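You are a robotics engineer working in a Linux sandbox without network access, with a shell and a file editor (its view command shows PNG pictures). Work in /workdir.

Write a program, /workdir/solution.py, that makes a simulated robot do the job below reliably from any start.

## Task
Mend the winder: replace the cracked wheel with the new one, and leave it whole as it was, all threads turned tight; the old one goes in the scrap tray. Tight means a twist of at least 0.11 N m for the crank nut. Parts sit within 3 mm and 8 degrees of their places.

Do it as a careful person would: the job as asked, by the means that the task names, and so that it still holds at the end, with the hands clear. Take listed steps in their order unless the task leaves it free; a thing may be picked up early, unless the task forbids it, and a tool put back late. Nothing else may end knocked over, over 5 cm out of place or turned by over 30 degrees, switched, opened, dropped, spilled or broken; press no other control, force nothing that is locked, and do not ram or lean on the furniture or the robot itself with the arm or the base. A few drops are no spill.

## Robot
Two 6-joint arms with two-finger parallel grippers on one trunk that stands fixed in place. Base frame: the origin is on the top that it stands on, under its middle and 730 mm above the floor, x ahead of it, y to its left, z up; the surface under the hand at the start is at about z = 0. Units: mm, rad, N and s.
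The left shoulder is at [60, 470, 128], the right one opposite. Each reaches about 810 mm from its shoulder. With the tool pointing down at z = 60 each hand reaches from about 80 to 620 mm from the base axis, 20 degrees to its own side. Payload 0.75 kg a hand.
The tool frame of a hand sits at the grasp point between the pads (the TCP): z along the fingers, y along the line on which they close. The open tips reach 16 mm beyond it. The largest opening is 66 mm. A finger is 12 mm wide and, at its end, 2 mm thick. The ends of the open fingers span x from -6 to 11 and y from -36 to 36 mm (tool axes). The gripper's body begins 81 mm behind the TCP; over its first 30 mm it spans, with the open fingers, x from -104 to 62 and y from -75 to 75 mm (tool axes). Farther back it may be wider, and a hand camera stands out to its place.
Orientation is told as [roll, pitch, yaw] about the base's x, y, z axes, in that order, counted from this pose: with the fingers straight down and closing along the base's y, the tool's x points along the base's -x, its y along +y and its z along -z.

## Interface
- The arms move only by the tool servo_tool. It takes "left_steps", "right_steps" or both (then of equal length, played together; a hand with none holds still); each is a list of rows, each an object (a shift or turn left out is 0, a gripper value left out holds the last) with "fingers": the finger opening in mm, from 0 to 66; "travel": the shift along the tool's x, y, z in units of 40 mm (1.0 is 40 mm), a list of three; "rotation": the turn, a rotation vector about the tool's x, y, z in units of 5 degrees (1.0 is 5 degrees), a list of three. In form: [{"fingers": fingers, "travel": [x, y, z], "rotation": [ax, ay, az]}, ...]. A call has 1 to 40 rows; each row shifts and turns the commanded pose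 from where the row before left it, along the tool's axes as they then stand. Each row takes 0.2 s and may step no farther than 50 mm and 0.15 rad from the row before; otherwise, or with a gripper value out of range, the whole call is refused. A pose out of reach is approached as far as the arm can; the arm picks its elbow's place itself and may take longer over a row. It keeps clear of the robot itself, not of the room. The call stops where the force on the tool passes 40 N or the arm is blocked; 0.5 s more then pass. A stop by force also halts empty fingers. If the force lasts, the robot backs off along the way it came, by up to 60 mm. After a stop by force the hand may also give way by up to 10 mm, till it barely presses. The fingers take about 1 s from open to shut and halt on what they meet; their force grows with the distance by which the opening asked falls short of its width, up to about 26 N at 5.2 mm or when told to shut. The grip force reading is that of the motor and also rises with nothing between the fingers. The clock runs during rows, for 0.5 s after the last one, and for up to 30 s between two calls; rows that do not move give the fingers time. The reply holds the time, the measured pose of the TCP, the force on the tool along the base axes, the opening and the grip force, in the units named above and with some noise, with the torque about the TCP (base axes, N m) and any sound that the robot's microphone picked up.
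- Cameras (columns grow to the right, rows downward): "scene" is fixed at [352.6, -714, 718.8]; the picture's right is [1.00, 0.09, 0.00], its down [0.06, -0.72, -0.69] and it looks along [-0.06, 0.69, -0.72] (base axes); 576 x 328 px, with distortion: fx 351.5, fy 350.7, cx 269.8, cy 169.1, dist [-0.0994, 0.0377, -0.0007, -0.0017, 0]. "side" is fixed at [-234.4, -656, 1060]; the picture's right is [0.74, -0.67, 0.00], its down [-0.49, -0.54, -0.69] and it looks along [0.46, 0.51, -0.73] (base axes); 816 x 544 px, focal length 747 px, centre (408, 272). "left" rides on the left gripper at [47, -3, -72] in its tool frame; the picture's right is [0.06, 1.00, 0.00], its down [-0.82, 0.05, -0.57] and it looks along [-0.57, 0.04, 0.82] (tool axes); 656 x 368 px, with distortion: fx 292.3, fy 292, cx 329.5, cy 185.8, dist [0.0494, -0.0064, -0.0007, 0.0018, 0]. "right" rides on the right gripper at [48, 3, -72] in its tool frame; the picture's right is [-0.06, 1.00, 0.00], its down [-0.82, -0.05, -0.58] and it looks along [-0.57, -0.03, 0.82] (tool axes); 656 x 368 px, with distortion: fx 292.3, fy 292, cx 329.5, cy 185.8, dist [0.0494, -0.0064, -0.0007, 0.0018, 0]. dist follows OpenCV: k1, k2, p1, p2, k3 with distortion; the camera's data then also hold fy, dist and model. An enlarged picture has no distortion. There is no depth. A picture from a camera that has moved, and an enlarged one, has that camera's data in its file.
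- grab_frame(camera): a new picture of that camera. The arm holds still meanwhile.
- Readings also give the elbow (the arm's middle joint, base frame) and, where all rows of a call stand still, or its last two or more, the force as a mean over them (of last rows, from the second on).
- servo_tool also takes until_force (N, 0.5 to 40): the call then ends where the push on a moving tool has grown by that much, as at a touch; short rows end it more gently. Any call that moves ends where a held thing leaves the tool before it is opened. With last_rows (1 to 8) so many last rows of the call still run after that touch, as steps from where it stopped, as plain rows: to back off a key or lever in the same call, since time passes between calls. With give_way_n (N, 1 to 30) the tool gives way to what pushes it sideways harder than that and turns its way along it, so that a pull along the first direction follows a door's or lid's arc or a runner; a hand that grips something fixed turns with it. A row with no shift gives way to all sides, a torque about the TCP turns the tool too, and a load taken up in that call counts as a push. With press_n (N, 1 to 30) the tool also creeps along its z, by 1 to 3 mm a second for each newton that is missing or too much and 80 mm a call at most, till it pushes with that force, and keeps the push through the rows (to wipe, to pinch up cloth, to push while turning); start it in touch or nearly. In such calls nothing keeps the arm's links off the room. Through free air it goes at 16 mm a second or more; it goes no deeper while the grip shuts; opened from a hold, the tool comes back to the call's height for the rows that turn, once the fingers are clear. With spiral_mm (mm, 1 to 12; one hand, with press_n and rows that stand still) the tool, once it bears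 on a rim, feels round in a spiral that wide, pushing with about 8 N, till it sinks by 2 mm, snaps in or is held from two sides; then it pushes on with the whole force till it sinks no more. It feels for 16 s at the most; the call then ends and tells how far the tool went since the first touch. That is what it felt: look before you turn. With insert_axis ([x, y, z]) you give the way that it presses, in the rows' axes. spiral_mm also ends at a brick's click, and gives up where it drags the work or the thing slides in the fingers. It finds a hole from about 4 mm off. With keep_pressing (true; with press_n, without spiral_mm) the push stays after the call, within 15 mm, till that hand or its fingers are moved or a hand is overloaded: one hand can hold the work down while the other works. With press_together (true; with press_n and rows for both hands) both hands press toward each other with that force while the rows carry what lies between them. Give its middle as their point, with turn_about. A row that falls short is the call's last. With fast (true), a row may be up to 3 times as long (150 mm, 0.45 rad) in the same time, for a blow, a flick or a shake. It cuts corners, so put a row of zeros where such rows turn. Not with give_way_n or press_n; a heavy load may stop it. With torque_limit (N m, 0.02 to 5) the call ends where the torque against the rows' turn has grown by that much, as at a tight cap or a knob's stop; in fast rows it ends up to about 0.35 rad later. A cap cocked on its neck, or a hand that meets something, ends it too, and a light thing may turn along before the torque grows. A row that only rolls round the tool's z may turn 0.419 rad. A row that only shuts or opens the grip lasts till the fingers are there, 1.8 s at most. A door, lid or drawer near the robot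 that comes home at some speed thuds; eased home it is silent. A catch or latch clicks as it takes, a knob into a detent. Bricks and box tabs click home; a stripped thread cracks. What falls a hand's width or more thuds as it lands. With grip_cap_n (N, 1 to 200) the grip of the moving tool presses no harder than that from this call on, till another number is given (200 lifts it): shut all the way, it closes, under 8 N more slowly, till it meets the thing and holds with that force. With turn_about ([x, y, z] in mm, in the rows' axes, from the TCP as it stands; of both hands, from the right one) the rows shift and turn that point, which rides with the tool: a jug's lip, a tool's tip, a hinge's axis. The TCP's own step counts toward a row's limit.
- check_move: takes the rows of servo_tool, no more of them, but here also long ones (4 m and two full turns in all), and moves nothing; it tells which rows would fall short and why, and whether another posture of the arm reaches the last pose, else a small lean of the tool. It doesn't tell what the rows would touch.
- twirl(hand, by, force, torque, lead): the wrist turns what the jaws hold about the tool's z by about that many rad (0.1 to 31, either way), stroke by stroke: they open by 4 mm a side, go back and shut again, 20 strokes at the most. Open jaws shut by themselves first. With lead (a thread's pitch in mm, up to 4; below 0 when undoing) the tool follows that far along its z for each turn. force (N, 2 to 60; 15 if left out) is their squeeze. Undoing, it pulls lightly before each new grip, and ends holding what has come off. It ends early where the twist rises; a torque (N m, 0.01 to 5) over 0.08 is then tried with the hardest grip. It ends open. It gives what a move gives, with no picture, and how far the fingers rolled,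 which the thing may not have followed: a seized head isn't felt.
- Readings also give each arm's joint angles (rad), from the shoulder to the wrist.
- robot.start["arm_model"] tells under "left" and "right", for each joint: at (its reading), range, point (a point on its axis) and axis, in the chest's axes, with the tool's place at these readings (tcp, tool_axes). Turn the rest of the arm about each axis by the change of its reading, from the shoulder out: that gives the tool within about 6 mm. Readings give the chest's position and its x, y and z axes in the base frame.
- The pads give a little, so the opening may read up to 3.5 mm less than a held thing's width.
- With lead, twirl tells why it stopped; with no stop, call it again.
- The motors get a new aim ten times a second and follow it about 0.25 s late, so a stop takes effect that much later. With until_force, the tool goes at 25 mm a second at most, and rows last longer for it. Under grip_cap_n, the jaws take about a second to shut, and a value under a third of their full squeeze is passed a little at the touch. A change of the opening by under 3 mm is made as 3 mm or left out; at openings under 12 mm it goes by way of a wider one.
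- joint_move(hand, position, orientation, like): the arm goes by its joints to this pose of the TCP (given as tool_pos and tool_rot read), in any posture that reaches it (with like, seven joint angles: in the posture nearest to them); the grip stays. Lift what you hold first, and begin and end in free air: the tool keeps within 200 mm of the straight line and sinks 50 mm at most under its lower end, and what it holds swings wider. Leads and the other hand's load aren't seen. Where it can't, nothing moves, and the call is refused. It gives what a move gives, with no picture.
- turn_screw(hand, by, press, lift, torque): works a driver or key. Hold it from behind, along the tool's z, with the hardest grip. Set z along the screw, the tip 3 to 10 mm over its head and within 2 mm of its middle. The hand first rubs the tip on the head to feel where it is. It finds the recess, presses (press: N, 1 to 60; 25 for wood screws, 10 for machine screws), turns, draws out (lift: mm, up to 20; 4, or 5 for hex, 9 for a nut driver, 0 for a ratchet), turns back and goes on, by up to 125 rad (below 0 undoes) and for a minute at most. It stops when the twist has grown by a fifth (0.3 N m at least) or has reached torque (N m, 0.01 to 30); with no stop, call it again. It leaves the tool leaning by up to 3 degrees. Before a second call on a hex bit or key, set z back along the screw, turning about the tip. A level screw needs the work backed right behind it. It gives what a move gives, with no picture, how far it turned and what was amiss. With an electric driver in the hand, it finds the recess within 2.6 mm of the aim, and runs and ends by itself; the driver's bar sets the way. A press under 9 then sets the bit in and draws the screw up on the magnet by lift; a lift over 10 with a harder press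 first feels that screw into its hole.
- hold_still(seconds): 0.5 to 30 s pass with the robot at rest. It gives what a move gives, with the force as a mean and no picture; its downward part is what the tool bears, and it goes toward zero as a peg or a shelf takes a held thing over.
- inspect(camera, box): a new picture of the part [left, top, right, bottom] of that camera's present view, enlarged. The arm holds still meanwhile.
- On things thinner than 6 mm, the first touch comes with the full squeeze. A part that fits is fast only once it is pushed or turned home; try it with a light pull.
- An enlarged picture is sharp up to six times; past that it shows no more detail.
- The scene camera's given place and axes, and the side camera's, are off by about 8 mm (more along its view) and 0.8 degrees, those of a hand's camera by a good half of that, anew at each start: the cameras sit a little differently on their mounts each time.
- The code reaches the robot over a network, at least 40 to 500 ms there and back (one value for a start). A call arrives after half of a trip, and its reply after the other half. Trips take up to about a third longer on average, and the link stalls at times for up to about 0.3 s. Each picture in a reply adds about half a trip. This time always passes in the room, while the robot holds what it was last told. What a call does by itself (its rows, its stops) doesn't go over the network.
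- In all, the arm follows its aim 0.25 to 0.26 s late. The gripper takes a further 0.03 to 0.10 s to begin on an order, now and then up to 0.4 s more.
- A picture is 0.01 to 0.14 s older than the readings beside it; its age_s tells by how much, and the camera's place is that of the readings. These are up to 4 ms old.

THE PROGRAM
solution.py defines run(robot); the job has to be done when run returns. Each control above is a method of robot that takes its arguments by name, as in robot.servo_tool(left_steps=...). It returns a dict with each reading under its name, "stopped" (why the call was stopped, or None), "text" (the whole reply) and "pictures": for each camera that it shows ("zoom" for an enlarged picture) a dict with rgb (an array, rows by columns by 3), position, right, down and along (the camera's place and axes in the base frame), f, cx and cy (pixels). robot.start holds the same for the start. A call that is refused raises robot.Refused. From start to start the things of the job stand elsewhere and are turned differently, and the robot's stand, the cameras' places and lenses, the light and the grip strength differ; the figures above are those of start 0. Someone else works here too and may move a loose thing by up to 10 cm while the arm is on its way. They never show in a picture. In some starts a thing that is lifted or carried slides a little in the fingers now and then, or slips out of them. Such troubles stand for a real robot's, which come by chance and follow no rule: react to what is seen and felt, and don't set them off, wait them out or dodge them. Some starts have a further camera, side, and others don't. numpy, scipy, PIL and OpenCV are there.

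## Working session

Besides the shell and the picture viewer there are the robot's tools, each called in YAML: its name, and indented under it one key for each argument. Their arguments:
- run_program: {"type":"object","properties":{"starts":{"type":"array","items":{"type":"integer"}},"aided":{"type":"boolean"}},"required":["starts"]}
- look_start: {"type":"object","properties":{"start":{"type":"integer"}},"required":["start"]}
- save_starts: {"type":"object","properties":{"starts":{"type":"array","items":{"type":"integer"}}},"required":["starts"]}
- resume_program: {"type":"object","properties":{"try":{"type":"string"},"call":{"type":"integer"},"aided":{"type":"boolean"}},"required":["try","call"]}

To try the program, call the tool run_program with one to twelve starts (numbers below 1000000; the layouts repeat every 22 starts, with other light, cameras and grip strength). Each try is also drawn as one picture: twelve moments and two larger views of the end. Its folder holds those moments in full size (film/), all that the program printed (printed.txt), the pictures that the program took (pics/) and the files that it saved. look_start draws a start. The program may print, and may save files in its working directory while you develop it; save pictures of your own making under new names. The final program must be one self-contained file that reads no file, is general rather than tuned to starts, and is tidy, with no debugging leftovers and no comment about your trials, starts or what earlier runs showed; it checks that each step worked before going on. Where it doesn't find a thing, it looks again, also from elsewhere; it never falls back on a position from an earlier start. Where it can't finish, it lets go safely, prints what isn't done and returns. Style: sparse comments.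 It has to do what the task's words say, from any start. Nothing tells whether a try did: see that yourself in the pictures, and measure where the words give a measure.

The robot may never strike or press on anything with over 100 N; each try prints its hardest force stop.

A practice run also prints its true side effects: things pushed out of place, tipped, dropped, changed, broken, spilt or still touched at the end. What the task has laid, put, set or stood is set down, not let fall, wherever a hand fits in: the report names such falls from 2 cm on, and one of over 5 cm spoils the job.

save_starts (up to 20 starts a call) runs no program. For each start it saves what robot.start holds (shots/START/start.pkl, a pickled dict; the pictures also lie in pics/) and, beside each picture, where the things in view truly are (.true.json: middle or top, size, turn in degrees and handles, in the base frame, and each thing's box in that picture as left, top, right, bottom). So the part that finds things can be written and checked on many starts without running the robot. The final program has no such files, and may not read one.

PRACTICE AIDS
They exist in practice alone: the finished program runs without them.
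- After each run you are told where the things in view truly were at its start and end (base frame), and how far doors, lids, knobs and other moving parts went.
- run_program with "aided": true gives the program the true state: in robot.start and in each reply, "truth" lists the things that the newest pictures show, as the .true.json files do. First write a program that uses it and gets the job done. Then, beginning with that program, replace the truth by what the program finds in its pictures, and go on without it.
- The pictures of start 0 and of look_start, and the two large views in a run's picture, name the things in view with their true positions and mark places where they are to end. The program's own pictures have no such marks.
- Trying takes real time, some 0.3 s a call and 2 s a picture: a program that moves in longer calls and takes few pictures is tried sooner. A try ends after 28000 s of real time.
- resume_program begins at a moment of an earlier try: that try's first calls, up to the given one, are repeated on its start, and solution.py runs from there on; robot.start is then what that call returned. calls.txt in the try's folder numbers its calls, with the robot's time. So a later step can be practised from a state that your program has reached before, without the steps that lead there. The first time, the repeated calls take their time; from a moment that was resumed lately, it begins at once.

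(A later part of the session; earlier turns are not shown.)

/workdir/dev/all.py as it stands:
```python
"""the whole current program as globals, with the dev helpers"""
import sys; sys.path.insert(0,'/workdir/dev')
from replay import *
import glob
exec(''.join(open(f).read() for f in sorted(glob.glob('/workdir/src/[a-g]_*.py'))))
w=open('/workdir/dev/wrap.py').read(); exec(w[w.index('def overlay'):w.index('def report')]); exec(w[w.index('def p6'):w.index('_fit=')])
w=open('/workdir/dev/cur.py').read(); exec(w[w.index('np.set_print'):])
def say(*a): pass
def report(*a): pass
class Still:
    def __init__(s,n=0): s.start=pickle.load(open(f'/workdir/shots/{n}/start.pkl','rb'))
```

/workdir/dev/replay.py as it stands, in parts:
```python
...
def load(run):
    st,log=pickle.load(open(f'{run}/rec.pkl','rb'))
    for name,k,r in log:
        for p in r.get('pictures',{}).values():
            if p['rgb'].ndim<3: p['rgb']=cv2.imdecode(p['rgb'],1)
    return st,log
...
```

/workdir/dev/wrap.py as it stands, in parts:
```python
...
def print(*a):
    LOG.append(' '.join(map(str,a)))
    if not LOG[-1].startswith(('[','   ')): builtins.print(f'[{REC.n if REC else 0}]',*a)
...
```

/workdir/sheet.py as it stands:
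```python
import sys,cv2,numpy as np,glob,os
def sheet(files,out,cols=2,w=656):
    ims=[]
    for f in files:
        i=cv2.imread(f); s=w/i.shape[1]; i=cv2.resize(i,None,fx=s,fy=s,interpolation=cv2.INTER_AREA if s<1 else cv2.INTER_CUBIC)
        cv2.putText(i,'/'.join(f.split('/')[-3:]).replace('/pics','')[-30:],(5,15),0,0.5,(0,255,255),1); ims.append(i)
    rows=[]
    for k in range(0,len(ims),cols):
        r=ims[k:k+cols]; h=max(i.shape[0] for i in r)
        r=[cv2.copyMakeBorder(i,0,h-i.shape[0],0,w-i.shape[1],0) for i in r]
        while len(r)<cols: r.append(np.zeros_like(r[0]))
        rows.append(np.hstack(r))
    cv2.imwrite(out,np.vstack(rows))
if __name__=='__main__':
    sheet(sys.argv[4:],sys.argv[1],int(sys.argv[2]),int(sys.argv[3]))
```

```bash
cd /workdir && python3 - <<'E'
import pickle
first,log=pickle.load(open('runs/037_start137/rec.pkl','rb'))
for i in list(range(152,162))+list(range(166,176)):
    n,k,r=log[i]
    print(i+1,n,str(k)[-80:], r.get('left_finger_gap'), r.get('left_grasp_force'), r.get('left_force'), r.get('stopped'))
for i in (183,195):
    n,k,r=log[i]
    print(i+1,n,str(k)[-80:], r.get('left_finger_gap'), r.get('left_grasp_force'), r.get('left_force'), r.get('stopped'))
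print([t for t in log[168][2].get('truth',[])])
E
```

```text
153 inspect {'camera': 'left', 'box': [189, 26, 477, 267]} None None None None
154 servo_tool n': [-0.007589006940393171, 0.00021270565646827388, 0.015202777229599632]}, {}]} 48.1 0.1 [-1.3, -0.7, 0.9] None
155 servo_tool tation': [0.005806256244218039, 0.0120641214666403, 0.019010171491311095]}, {}]} 48.1 0.1 [0.1, -0.6, 1.1] None
156 servo_tool tation': [0.13164525304587507, 0.03155912974460827, 0.009507899907738874]}, {}]} 48.1 0.0 [0.2, 0.7, 0.0] None
157 servo_tool 978223213, -0.011026411054835202, 0.022050547973829163]}, {'fingers': 0.0}, {}]} 30.7 33.3 [0.8, -1.0, -0.2] None
158 servo_tool  [-0.00015330145760269435, 0.00034998229410055943, 0.0004440094574778808]}, {}]} 30.7 33.3 [0.5, -0.2, -1.8] None
159 servo_tool otation': [-0.5686195047107453, 0.09528514799191344, 0.16989170056046193]}, {}]} 0.0 25.4 [-1.2, 2.3, 0.1] stopped in row 8 (left hand): the held thing left the tool; the commanded pose is now the measured one
160 joint_move 2, 0.9333090155004755], 'like': [1.037, 0.236, 0.0, 1.719, 0.117, 1.436, 1.939]} 0.0 25.7 [-0.5, 0.9, 0.0] None
161 servo_tool ation': [0.1721466648593339, 0.022856655061204288, 0.0024973427265535452]}, {}]} 0.0 25.2 [-0.1, -2.1, -0.6] None
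162 grab_frame {'camera': 'scene'} None None None None
167 servo_tool 3132422237, 0.01986032954677738, -0.09062620603590557]}, {'fingers': 33.0}, {}]} 33.1 0.0 [0.9, -0.8, 0.5] None
168 servo_tool  [-0.0009612888168134673, -5.561069040945059e-05, -0.0012177935205419182]}, {}]} 33.1 0.2 [0.0, -0.4, 1.8] None
169 inspect {'camera': 'left', 'box': [185, 28, 466, 262]} None None None None
170 servo_tool on': [0.0007336522296457141, -0.009041350472544844, -0.04416800927509781]}, {}]} 33.1 0.1 [-1.0, -0.6, 2.0] None
171 servo_tool n': [0.00040320959949148724, -0.014345203171671225, -0.04188939307774237]}, {}]} 33.1 0.1 [-0.3, -0.9, 2.0] None
172 servo_tool 104404823, -0.05750351850819948, -0.013942483941026063]}, {'fingers': 0.0}, {}]} 21.8 32.9 [-0.4, 0.6, -0.3] None
173 servo_tool 2464678, -0.022693081624900868, 0.0006039613666019416]}, {'fingers': 30.8}, {}]} 30.7 0.0 [0.2, -1.0, 0.6] None
174 servo_tool ': [0.0005308460691281203, -0.0001249918454644366, 0.0009255003207707082]}, {}]} 30.7 0.1 [0.1, -0.3, -3.0] None
175 servo_tool 113696143, 0.10347489598246418, -0.004481641206402662]}, {'fingers': 66.0}, {}]} 65.8 0.0 [0.0, -0.9, 0.4] None
176 servo_tool ation': [0.018158850736904274, 0.022028036760472828, -1.1185935762094157]}, {}]} 65.8 0.1 [0.3, -0.8, -1.8] None
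184 servo_tool 0983454808, -0.09185215777925097, -0.08815137008292859]}, {'fingers': 0.0}, {}]} 22.0 32.8 [1.3, 1.0, 0.9] None
196 servo_tool 18308486914, -0.08270792634208503, 0.07423045279538487]}, {'fingers': 0.0}, {}]} 21.8 33.0 [-0.6, 0.7, -0.3] None
[{'name': 'new wheel', 'centre': [301.0, 231.0, 27.0], 'size': [110.0, 110.0, 38.0], 'yaw': -156.0, 'tilt': 0, 'foot_top_z': [8.0, 46.0]}, {'name': 'crank', 'centre': [184.0, 186.0, 38.0], 'size': [77.0, 32.0, 52.0], 'yaw': -112.0, 'tilt': 93, 'foot_top_z': [-2.0, 77.0]}, {'name': 'crank nut', 'centre': [402.0, 404.0, 7.0], 'size': [26.0, 26.0, 14.0], 'yaw': 22.0, 'tilt': 0, 'foot_top_z': [0.0, 14.0]}, {'name': 'cracked wheel', 'centre': [322.0, 40.0, 49.0], 'size': [110.0, 110.0, 38.0], 'yaw': -89.0, 'tilt': 0, 'foot_top_z': [30.0, 68.0]}, {'name': 'scrap tray', 'top': [322.0, -260.0, 12.0], 'size': [154.0, 154.0], 'yaw': -90.0}, {'name': 'scrap tray', 'centre': [322.0, -260.0, 23.0], 'size': [160.0, 160.0, 30.0], 'yaw': -90.0, 'tilt': 0, 'foot_top_z': [8.0, 38.0]}, {'name': 'parts board', 'centre': [322.0, -10.0, 4.0], 'size': [780.0, 220.0, 8.0], 'yaw': -90.0, 'tilt': 0, 'foot_top_z': [0.0, 8.0]}, {'name': 'winder base', 'centre': [322.0, -10.0, 87.0], 'size': [250.0, 130.0, 158.0], 'yaw': -90.0, 'tilt': 0, 'foot_top_z': [8.0, 166.0]}, {'name': 'thread reel', 'centre': [227.0, -590.0, 21.0], 'size': [32.0, 32.0, 42.0], 'yaw': -90.0, 'tilt': 0, 'foot_top_z': [0.0, 42.0]}, {'name': 'winder leaflet', 'centre': [555.0, 5.0, 133.0], 'size': [420.0, 193.0, 265.0], 'yaw': -90.0, 'tilt': 0, 'foot_top_z': [0.0, 265.0]}]
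```

View /workdir/runs/037_start137/ov/169_crank.jpg

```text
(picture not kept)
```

```bash
cd /workdir && cat dev/t40.py; cat dev/cur.py; awk '/^\[2[7-9][0-9] /' runs/037_start132/log.txt | cut -c1-260 | head -60; grep -n DROPPED runs/037_start132/log.txt
```

```text
"""t40.py RUN PART N...: sightings in cached wide shots"""
exec(open('/workdir/dev/all.py').read())
import time
say=print
S=shots_of('runs/'+sys.argv[1])
job=Job(Still()); arm=job.left; part=getattr(job,sys.argv[2])
wide=[n for n,s in S.items() if s['view'].dist.any()]
print(wide)
ims=[]
for n in map(int,sys.argv[3:]):
    s=S[n]; arm.camera=lambda calibration=None:s['cam']
    for t in job.world.things: t.pose=s['poses'].get(t.name)
    t0=time.time(); v=s['view']
    im=cv2.resize(v.rgb[...,::-1].astype(np.uint8),None,fx=1.5,fy=1.5)
    print('shot',n,p6(s['tool']))
    for k,guesses in enumerate(job.small_sightings(arm,v,part,s['tool'][:2,3]-[0,35])):
        for m,z in S.items():
            if np.abs(z['cam']-s['cam']).max()<0.5 and n<=m<n+6:
                for i,T in guesses:
                    f=best_fit(z['view'],part.stances[i].model,inv(s['cam'])@T,leeway(T,8),job.world.scene(arm,part),9)
                    print('     fit',m,i,f.count,round(f.share,2),p6(s['cam']@f.pose))
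                    if f.share>0.55 and f.count>30: ims.append(overlay(z['view'],part.stances[i].model,f.pose,job.world.scene(arm,part)))
        for i,T in guesses[:1] if k else guesses:
            for u in v.project(apply(inv(s['cam'])@T,part.stances[i].skin[0])): cv2.circle(im,tuple((u*1.5).astype(int).tolist()),1,[(0,255,0),(255,0,255),(255,0,0),(0,0,255)][i],-1)
    print('  t',round(time.time()-t0,1)); 
if ims: sheet(ims[:12],3,620)
"""current vision code as globals, with overlay()"""
import sys; sys.path.insert(0,'/workdir/dev')
from replay import *
exec(''.join(open('/workdir/src/'+f).read() for f in ('a_geo.py','b_models.py','c_vision.py')))
w=open('/workdir/dev/wrap.py').read(); exec(w[w.index('def overlay'):w.index('def report')]); exec(w[w.index('def p6'):w.index('_fit=')])
np.set_printoptions(precision=2,suppress=True,linewidth=200)
def sheet(ims,cols=3,w=500,out='/workdir/pics/a.png'):
    ims=[cv2.resize(i,(w,int(i.shape[0]*w/i.shape[1])),interpolation=cv2.INTER_AREA) for i in ims]
    h=max(i.shape[0] for i in ims); ims=[np.pad(i,((0,h-i.shape[0]),(0,0),(0,0))) for i in ims]
    while len(ims)%cols: ims.append(ims[0]*0)
    cv2.imwrite(out,np.vstack([np.hstack(ims[i:i+cols]) for i in range(0,len(ims),cols)]))
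def shots_of(run,until=10**9):
    f=f'/tmp/shots_{os.path.basename(run)}.pkl'
    if not os.path.exists(f):
        g,S=replay(run,until=until)
        pickle.dump({n:dict(s,view=s['view'].__dict__) for n,s in S.items()},open(f,'wb'))
    S=pickle.load(open(f,'rb'))
    for s in S.values():
        v=View.__new__(View); v.__dict__=s['view']; s['view']=v
    return S
[272 487s]    guess 0 [ 234.7 -180.1    0. ] yaw -153.9 tip [0. 0.] 75 0.78
[272 487s]    guess 2 [ 234.7 -180.1    0. ] yaw 26.1 tip [0. 0.] 37 0.37
[272 487s] see nut: n 76 share 0.79 d [-0.1  1.   0.2] [ 0.  -0.1 -0. ] sd [0.1 0.1 0.3] [0.3 0.4 5.8]
[272 487s]     nut [ 235.1 -180.7    0.1] yaw -153.9 tip [0. 0.] | tool [ 232.8 -180.    66.7] yaw 86.4 tip [0.1 0.5]
[272 487s] roughness [3. 3.] [0.19 0.25 0.95]
[274 491s] settled in 2 [0.5 0.9 0.1] [10. -5. -2.]
[276 493s] settled in 2 [0.1 0.7 0.3] [ 4. -1.  0.]
[276 493s] pick [ 0.63  0.05  0.28 -0.    0.    0.  ]
[285 508s] sighting [(0.52, 0, '[258.1  -1.9   0. ] yaw -66.6 tip [0. 0.]'), (0.56, 1, '[256.   -7.9   0. ] yaw -17.3 tip [0. 0.]'), (0.57, 2, '[256.8  -2.    0. ] yaw -91.5 tip [ 0. -0.]')]
[286 508s]    guess 0 [258.1  -1.9   0. ] yaw -66.6 tip [0. 0.] 38 0.4
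[286 508s]    guess 1 [256.   -7.9   0. ] yaw -17.3 tip [0. 0.] 54 0.36
[286 508s]    guess 2 [256.8  -2.    0. ] yaw -91.5 tip [ 0. -0.] 56 0.52
[286 508s]    guess 2 [258.1  -1.9   0. ] yaw 113.4 tip [0. 0.] 56 0.52
[286 508s]    guess 1 [256.   -7.9   0. ] yaw 162.7 tip [0. 0.] 66 0.44
[286 508s]    guess 0 [256.8  -2.    0. ] yaw 88.5 tip [0. 0.] 46 0.48
[286 508s] see nut: n 56 share 0.51 d [ 0.6 -0.9 -0.2] [ 0. -0.  0.] sd [0.3 0.1 1.1] [0.4 0.4 5.8]
[290 516s] sighting [(0.48, 0, '[257.  -4.   0.] yaw -79.9 tip [0. 0.]'), (0.53, 1, '[255.9  -4.8   0. ] yaw -38.8 tip [0. 0.]'), (0.52, 2, '[257.2  -0.4   0. ] yaw -86.2 tip [0. 0.]')]
[291 516s]    guess 0 [257.  -4.   0.] yaw -79.9 tip [0. 0.] 43 0.45
[291 516s]    guess 1 [255.9  -4.8   0. ] yaw -38.8 tip [0. 0.] 56 0.39
[291 516s]    guess 2 [257.2  -0.4   0. ] yaw -86.2 tip [0. 0.] 50 0.42
[291 516s]    guess 2 [257.  -4.   0.] yaw 100.1 tip [0. 0.] 52 0.43
[291 516s]    guess 1 [255.9  -4.8   0. ] yaw 141.2 tip [0. 0.] 63 0.41
[291 516s]    guess 0 [257.2  -0.4   0. ] yaw 93.8 tip [0. 0.] 42 0.44
[291 516s] see nut: n 53 share 0.45 d [-1.9 -0.3 -0.1] [-0.  0. -0.] sd [1.  0.2 1.5] [0.4 0.4 5.8]
[293 520s] sighting [(0.58, 0, '[257.4  -0.9   0. ] yaw -105.1 tip [ 0. -0.]'), (0.64, 1, '[250.8   0.4   0. ] yaw -104.1 tip [ 0. -0.]'), (0.6, 2, '[257.6  -0.7   0. ] yaw -108.1 tip [ 0. -0.]')]
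[294 520s]    guess 0 [257.4  -0.9   0. ] yaw -105.1 tip [ 0. -0.] 58 0.6
[294 520s]    guess 1 [250.8   0.4   0. ] yaw -104.1 tip [ 0. -0.] 47 0.35
[294 520s]    guess 2 [257.6  -0.7   0. ] yaw -108.1 tip [ 0. -0.] 51 0.51
[294 520s]    guess 2 [257.4  -0.9   0. ] yaw 74.9 tip [0. 0.] 50 0.5
[294 520s]    guess 1 [250.8   0.4   0. ] yaw 75.9 tip [0. 0.] 68 0.41
[294 520s]    guess 0 [257.6  -0.7   0. ] yaw 71.9 tip [0. 0.] 55 0.57
[294 520s] see nut: n 57 share 0.59 d [ 1.9 -2.  -0.1] [ 0. -0.  0.] sd [0.5 0.4 1.3] [0.4 0.4 5.8]
[296 526s] sighting [(0.48, 0, '[255.8  -1.5   0. ] yaw 79.9 tip [0. 0.]'), (0.53, 1, '[259.  -5.   0.] yaw 37.6 tip [0. 0.]'), (0.5, 2, '[255.3  -1.4   0. ] yaw 68.3 tip [0. 0.]')]
[297 526s]    guess 0 [255.8  -1.5   0. ] yaw 79.9 tip [0. 0.] 36 0.38
[297 526s]    guess 1 [259.  -5.   0.] yaw 37.6 tip [0. 0.] 62 0.42
[297 526s]    guess 2 [255.3  -1.4   0. ] yaw 68.3 tip [0. 0.] 47 0.44
[297 526s]    guess 2 [255.8  -1.5   0. ] yaw -100.1 tip [0. 0.] 47 0.43
[297 526s]    guess 1 [259.  -5.   0.] yaw -142.4 tip [0. 0.] 54 0.36
[297 526s]    guess 0 [255.3  -1.4   0. ] yaw -111.7 tip [0. 0.] 38 0.4
[297 526s] see nut: n 64 share 0.43 d [0.2 1.4 1.4] [ 0.1 -0.1  2.5] sd [0.1 0.5 1.2] [0.4 0.5 0.7]
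[299 531s] sighting [(0.55, 0, '[255.   -2.7   0. ] yaw -113.0 tip [ 0. -0.]'), (0.6, 1, '[253.6  -5.4   0. ] yaw -52.0 tip [0. 0.]'), (0.59, 2, '[257.6  -1.7   0. ] yaw -99.2 tip [ 0. -0.]')]
92:DROPPED 0 nut {'centre': [223.0, -18.0, 7.0], 'yaw': 110.0, 'tilt': 0}
121:DROPPED 1 crank {'centre': [286.0, 69.0, 34.0], 'yaw': -99.0, 'tilt': 0}
144:DROPPED 2 nut {'centre': [268.0, -95.0, 15.0], 'yaw': -77.0, 'tilt': 180}
204:DROPPED 3 crank {'centre': [210.0, 24.0, 26.0], 'yaw': -33.0, 'tilt': 0}
226:DROPPED 4 nut {'centre': [253.0, -2.0, 11.0], 'yaw': 39.0, 'tilt': 32}
```

```bash
cd /workdir && python3 sheet.py pics/a.png 3 600 runs/037_start132/ov/286_nut.jpg runs/037_start132/ov/291_nut.jpg runs/037_start132/ov/294_nut.jpg runs/037_start132/ov/297_nut.jpg runs/037_start132/ov/2[23][0-9]_nut.jpg; ls runs/037_start132/ov/ | tail -40; grep -n -A12 "DROPPED 4" runs/037_start132/log.txt | cut -c1-200
```

```text
182_nut.jpg
185_nut.jpg
191_held_nut.jpg
198_nut.jpg
217_nut.jpg
238_crank.jpg
250_crank.jpg
253_crank.jpg
263_held_crank.jpg
272_nut.jpg
286_nut.jpg
291_nut.jpg
294_nut.jpg
297_nut.jpg
300_nut.jpg
303_nut.jpg
306_nut.jpg
307_nut.jpg
310_nut.jpg
311_nut.jpg
319_nut.jpg
324_nut.jpg
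327_nut.jpg
330_nut.jpg
333_nut.jpg
336_nut.jpg
339_nut.jpg
340_nut.jpg
343_nut.jpg
344_nut.jpg
352_nut.jpg
357_nut.jpg
360_nut.jpg
363_nut.jpg
366_nut.jpg
369_nut.jpg
372_nut.jpg
373_nut.jpg
376_nut.jpg
377_nut.jpg
226:DROPPED 4 nut {'centre': [253.0, -2.0, 11.0], 'yaw': 39.0, 'tilt': 32}
227-[285 508s] sighting [(0.52, 0, '[258.1  -1.9   0. ] yaw -66.6 tip [0. 0.]'), (0.56, 1, '[256.   -7.9   0. ] yaw -17.3 tip [0. 0.]'), (0.57, 2, '[256.8  -2.    0. ] yaw -91.5 tip [ 0. -0.]')]
228-[286 508s]    guess 0 [258.1  -1.9   0. ] yaw -66.6 tip [0. 0.] 38 0.4
229-[286 508s]    guess 1 [256.   -7.9   0. ] yaw -17.3 tip [0. 0.] 54 0.36
230-[286 508s]    guess 2 [256.8  -2.    0. ] yaw -91.5 tip [ 0. -0.] 56 0.52
231-[286 508s]    guess 2 [258.1  -1.9   0. ] yaw 113.4 tip [0. 0.] 56 0.52
232-[286 508s]    guess 1 [256.   -7.9   0. ] yaw 162.7 tip [0. 0.] 66 0.44
233-[286 508s]    guess 0 [256.8  -2.    0. ] yaw 88.5 tip [0. 0.] 46 0.48
234-[286 508s] see nut: n 56 share 0.51 d [ 0.6 -0.9 -0.2] [ 0. -0.  0.] sd [0.3 0.1 1.1] [0.4 0.4 5.8]
235-[290 516s] sighting [(0.48, 0, '[257.  -4.   0.] yaw -79.9 tip [0. 0.]'), (0.53, 1, '[255.9  -4.8   0. ] yaw -38.8 tip [0. 0.]'), (0.52, 2, '[257.2  -0.4   0. ] yaw -86.2 tip [0. 0.]')]
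236-[291 516s]    guess 0 [257.  -4.   0.] yaw -79.9 tip [0. 0.] 43 0.45
237-[291 516s]    guess 1 [255.9  -4.8   0. ] yaw -38.8 tip [0. 0.] 56 0.39
238-[291 516s]    guess 2 [257.2  -0.4   0. ] yaw -86.2 tip [0. 0.] 50 0.42[ WARN:0@0.033] global loadsave.cpp:275 findDecoder imread_('runs/037_start132/ov/2[23][0-9]_nut.jpg'): can't open/read file: check file path/integrity
Traceback (most recent call last):
  File "/workdir/sheet.py", line 15, in <module>
    sheet(sys.argv[4:],sys.argv[1],int(sys.argv[2]),int(sys.argv[3]))
    ~~~~~^^^^^^^^^^^^^^^^^^^^^^^^^^^^^^^^^^^^^^^^^^^^^^^^^^^^^^^^^^^^
  File "/workdir/sheet.py", line 5, in sheet
    i=cv2.imread(f); s=w/i.shape[1]; i=cv2.resize(i,None,fx=s,fy=s,interpolation=cv2.INTER_AREA if s<1 else cv2.INTER_CUBIC)
                         ^^^^^^^
AttributeError: 'NoneType' object has no attribute 'shape'
```

View /workdir/pics/a.png

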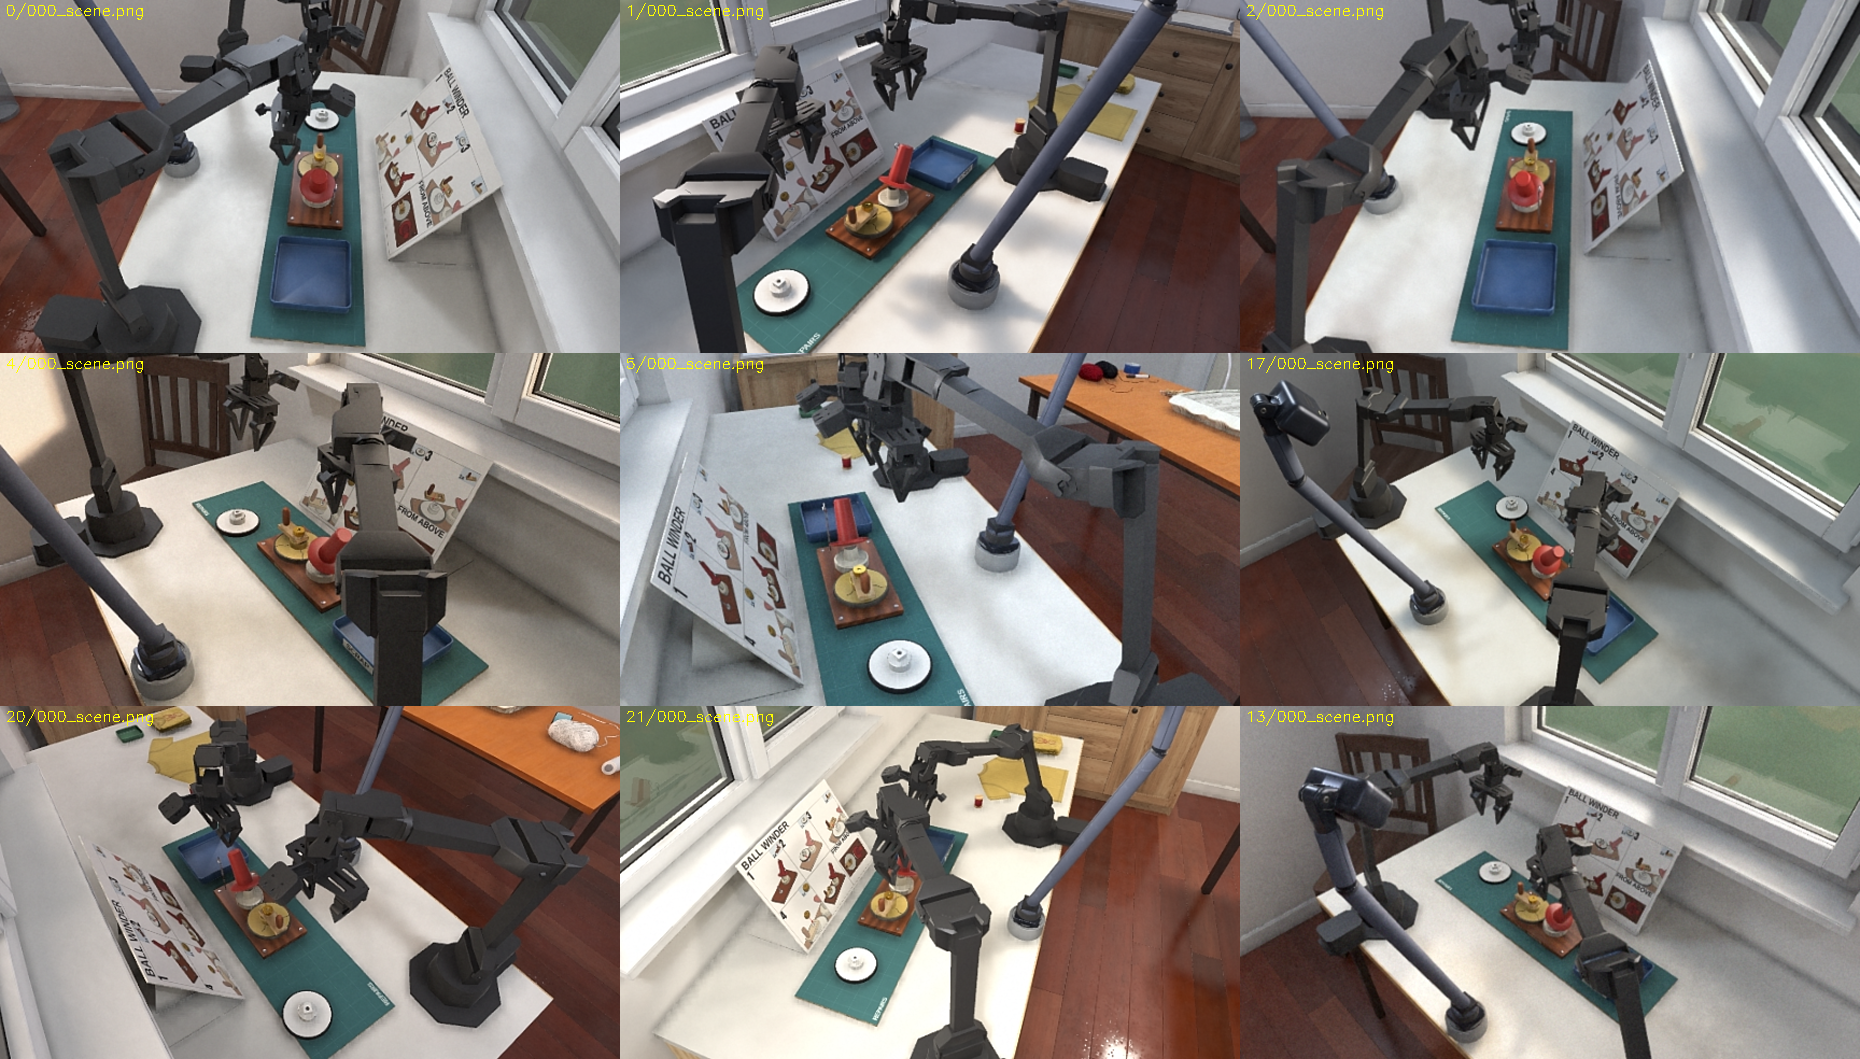

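```bash
cd /workdir && python3 sheet.py pics/a.png 3 600 runs/037_start132/ov/{286,291,294,297,300,303,306,307,310}_nut.jpg
```

```text
(no output)
```

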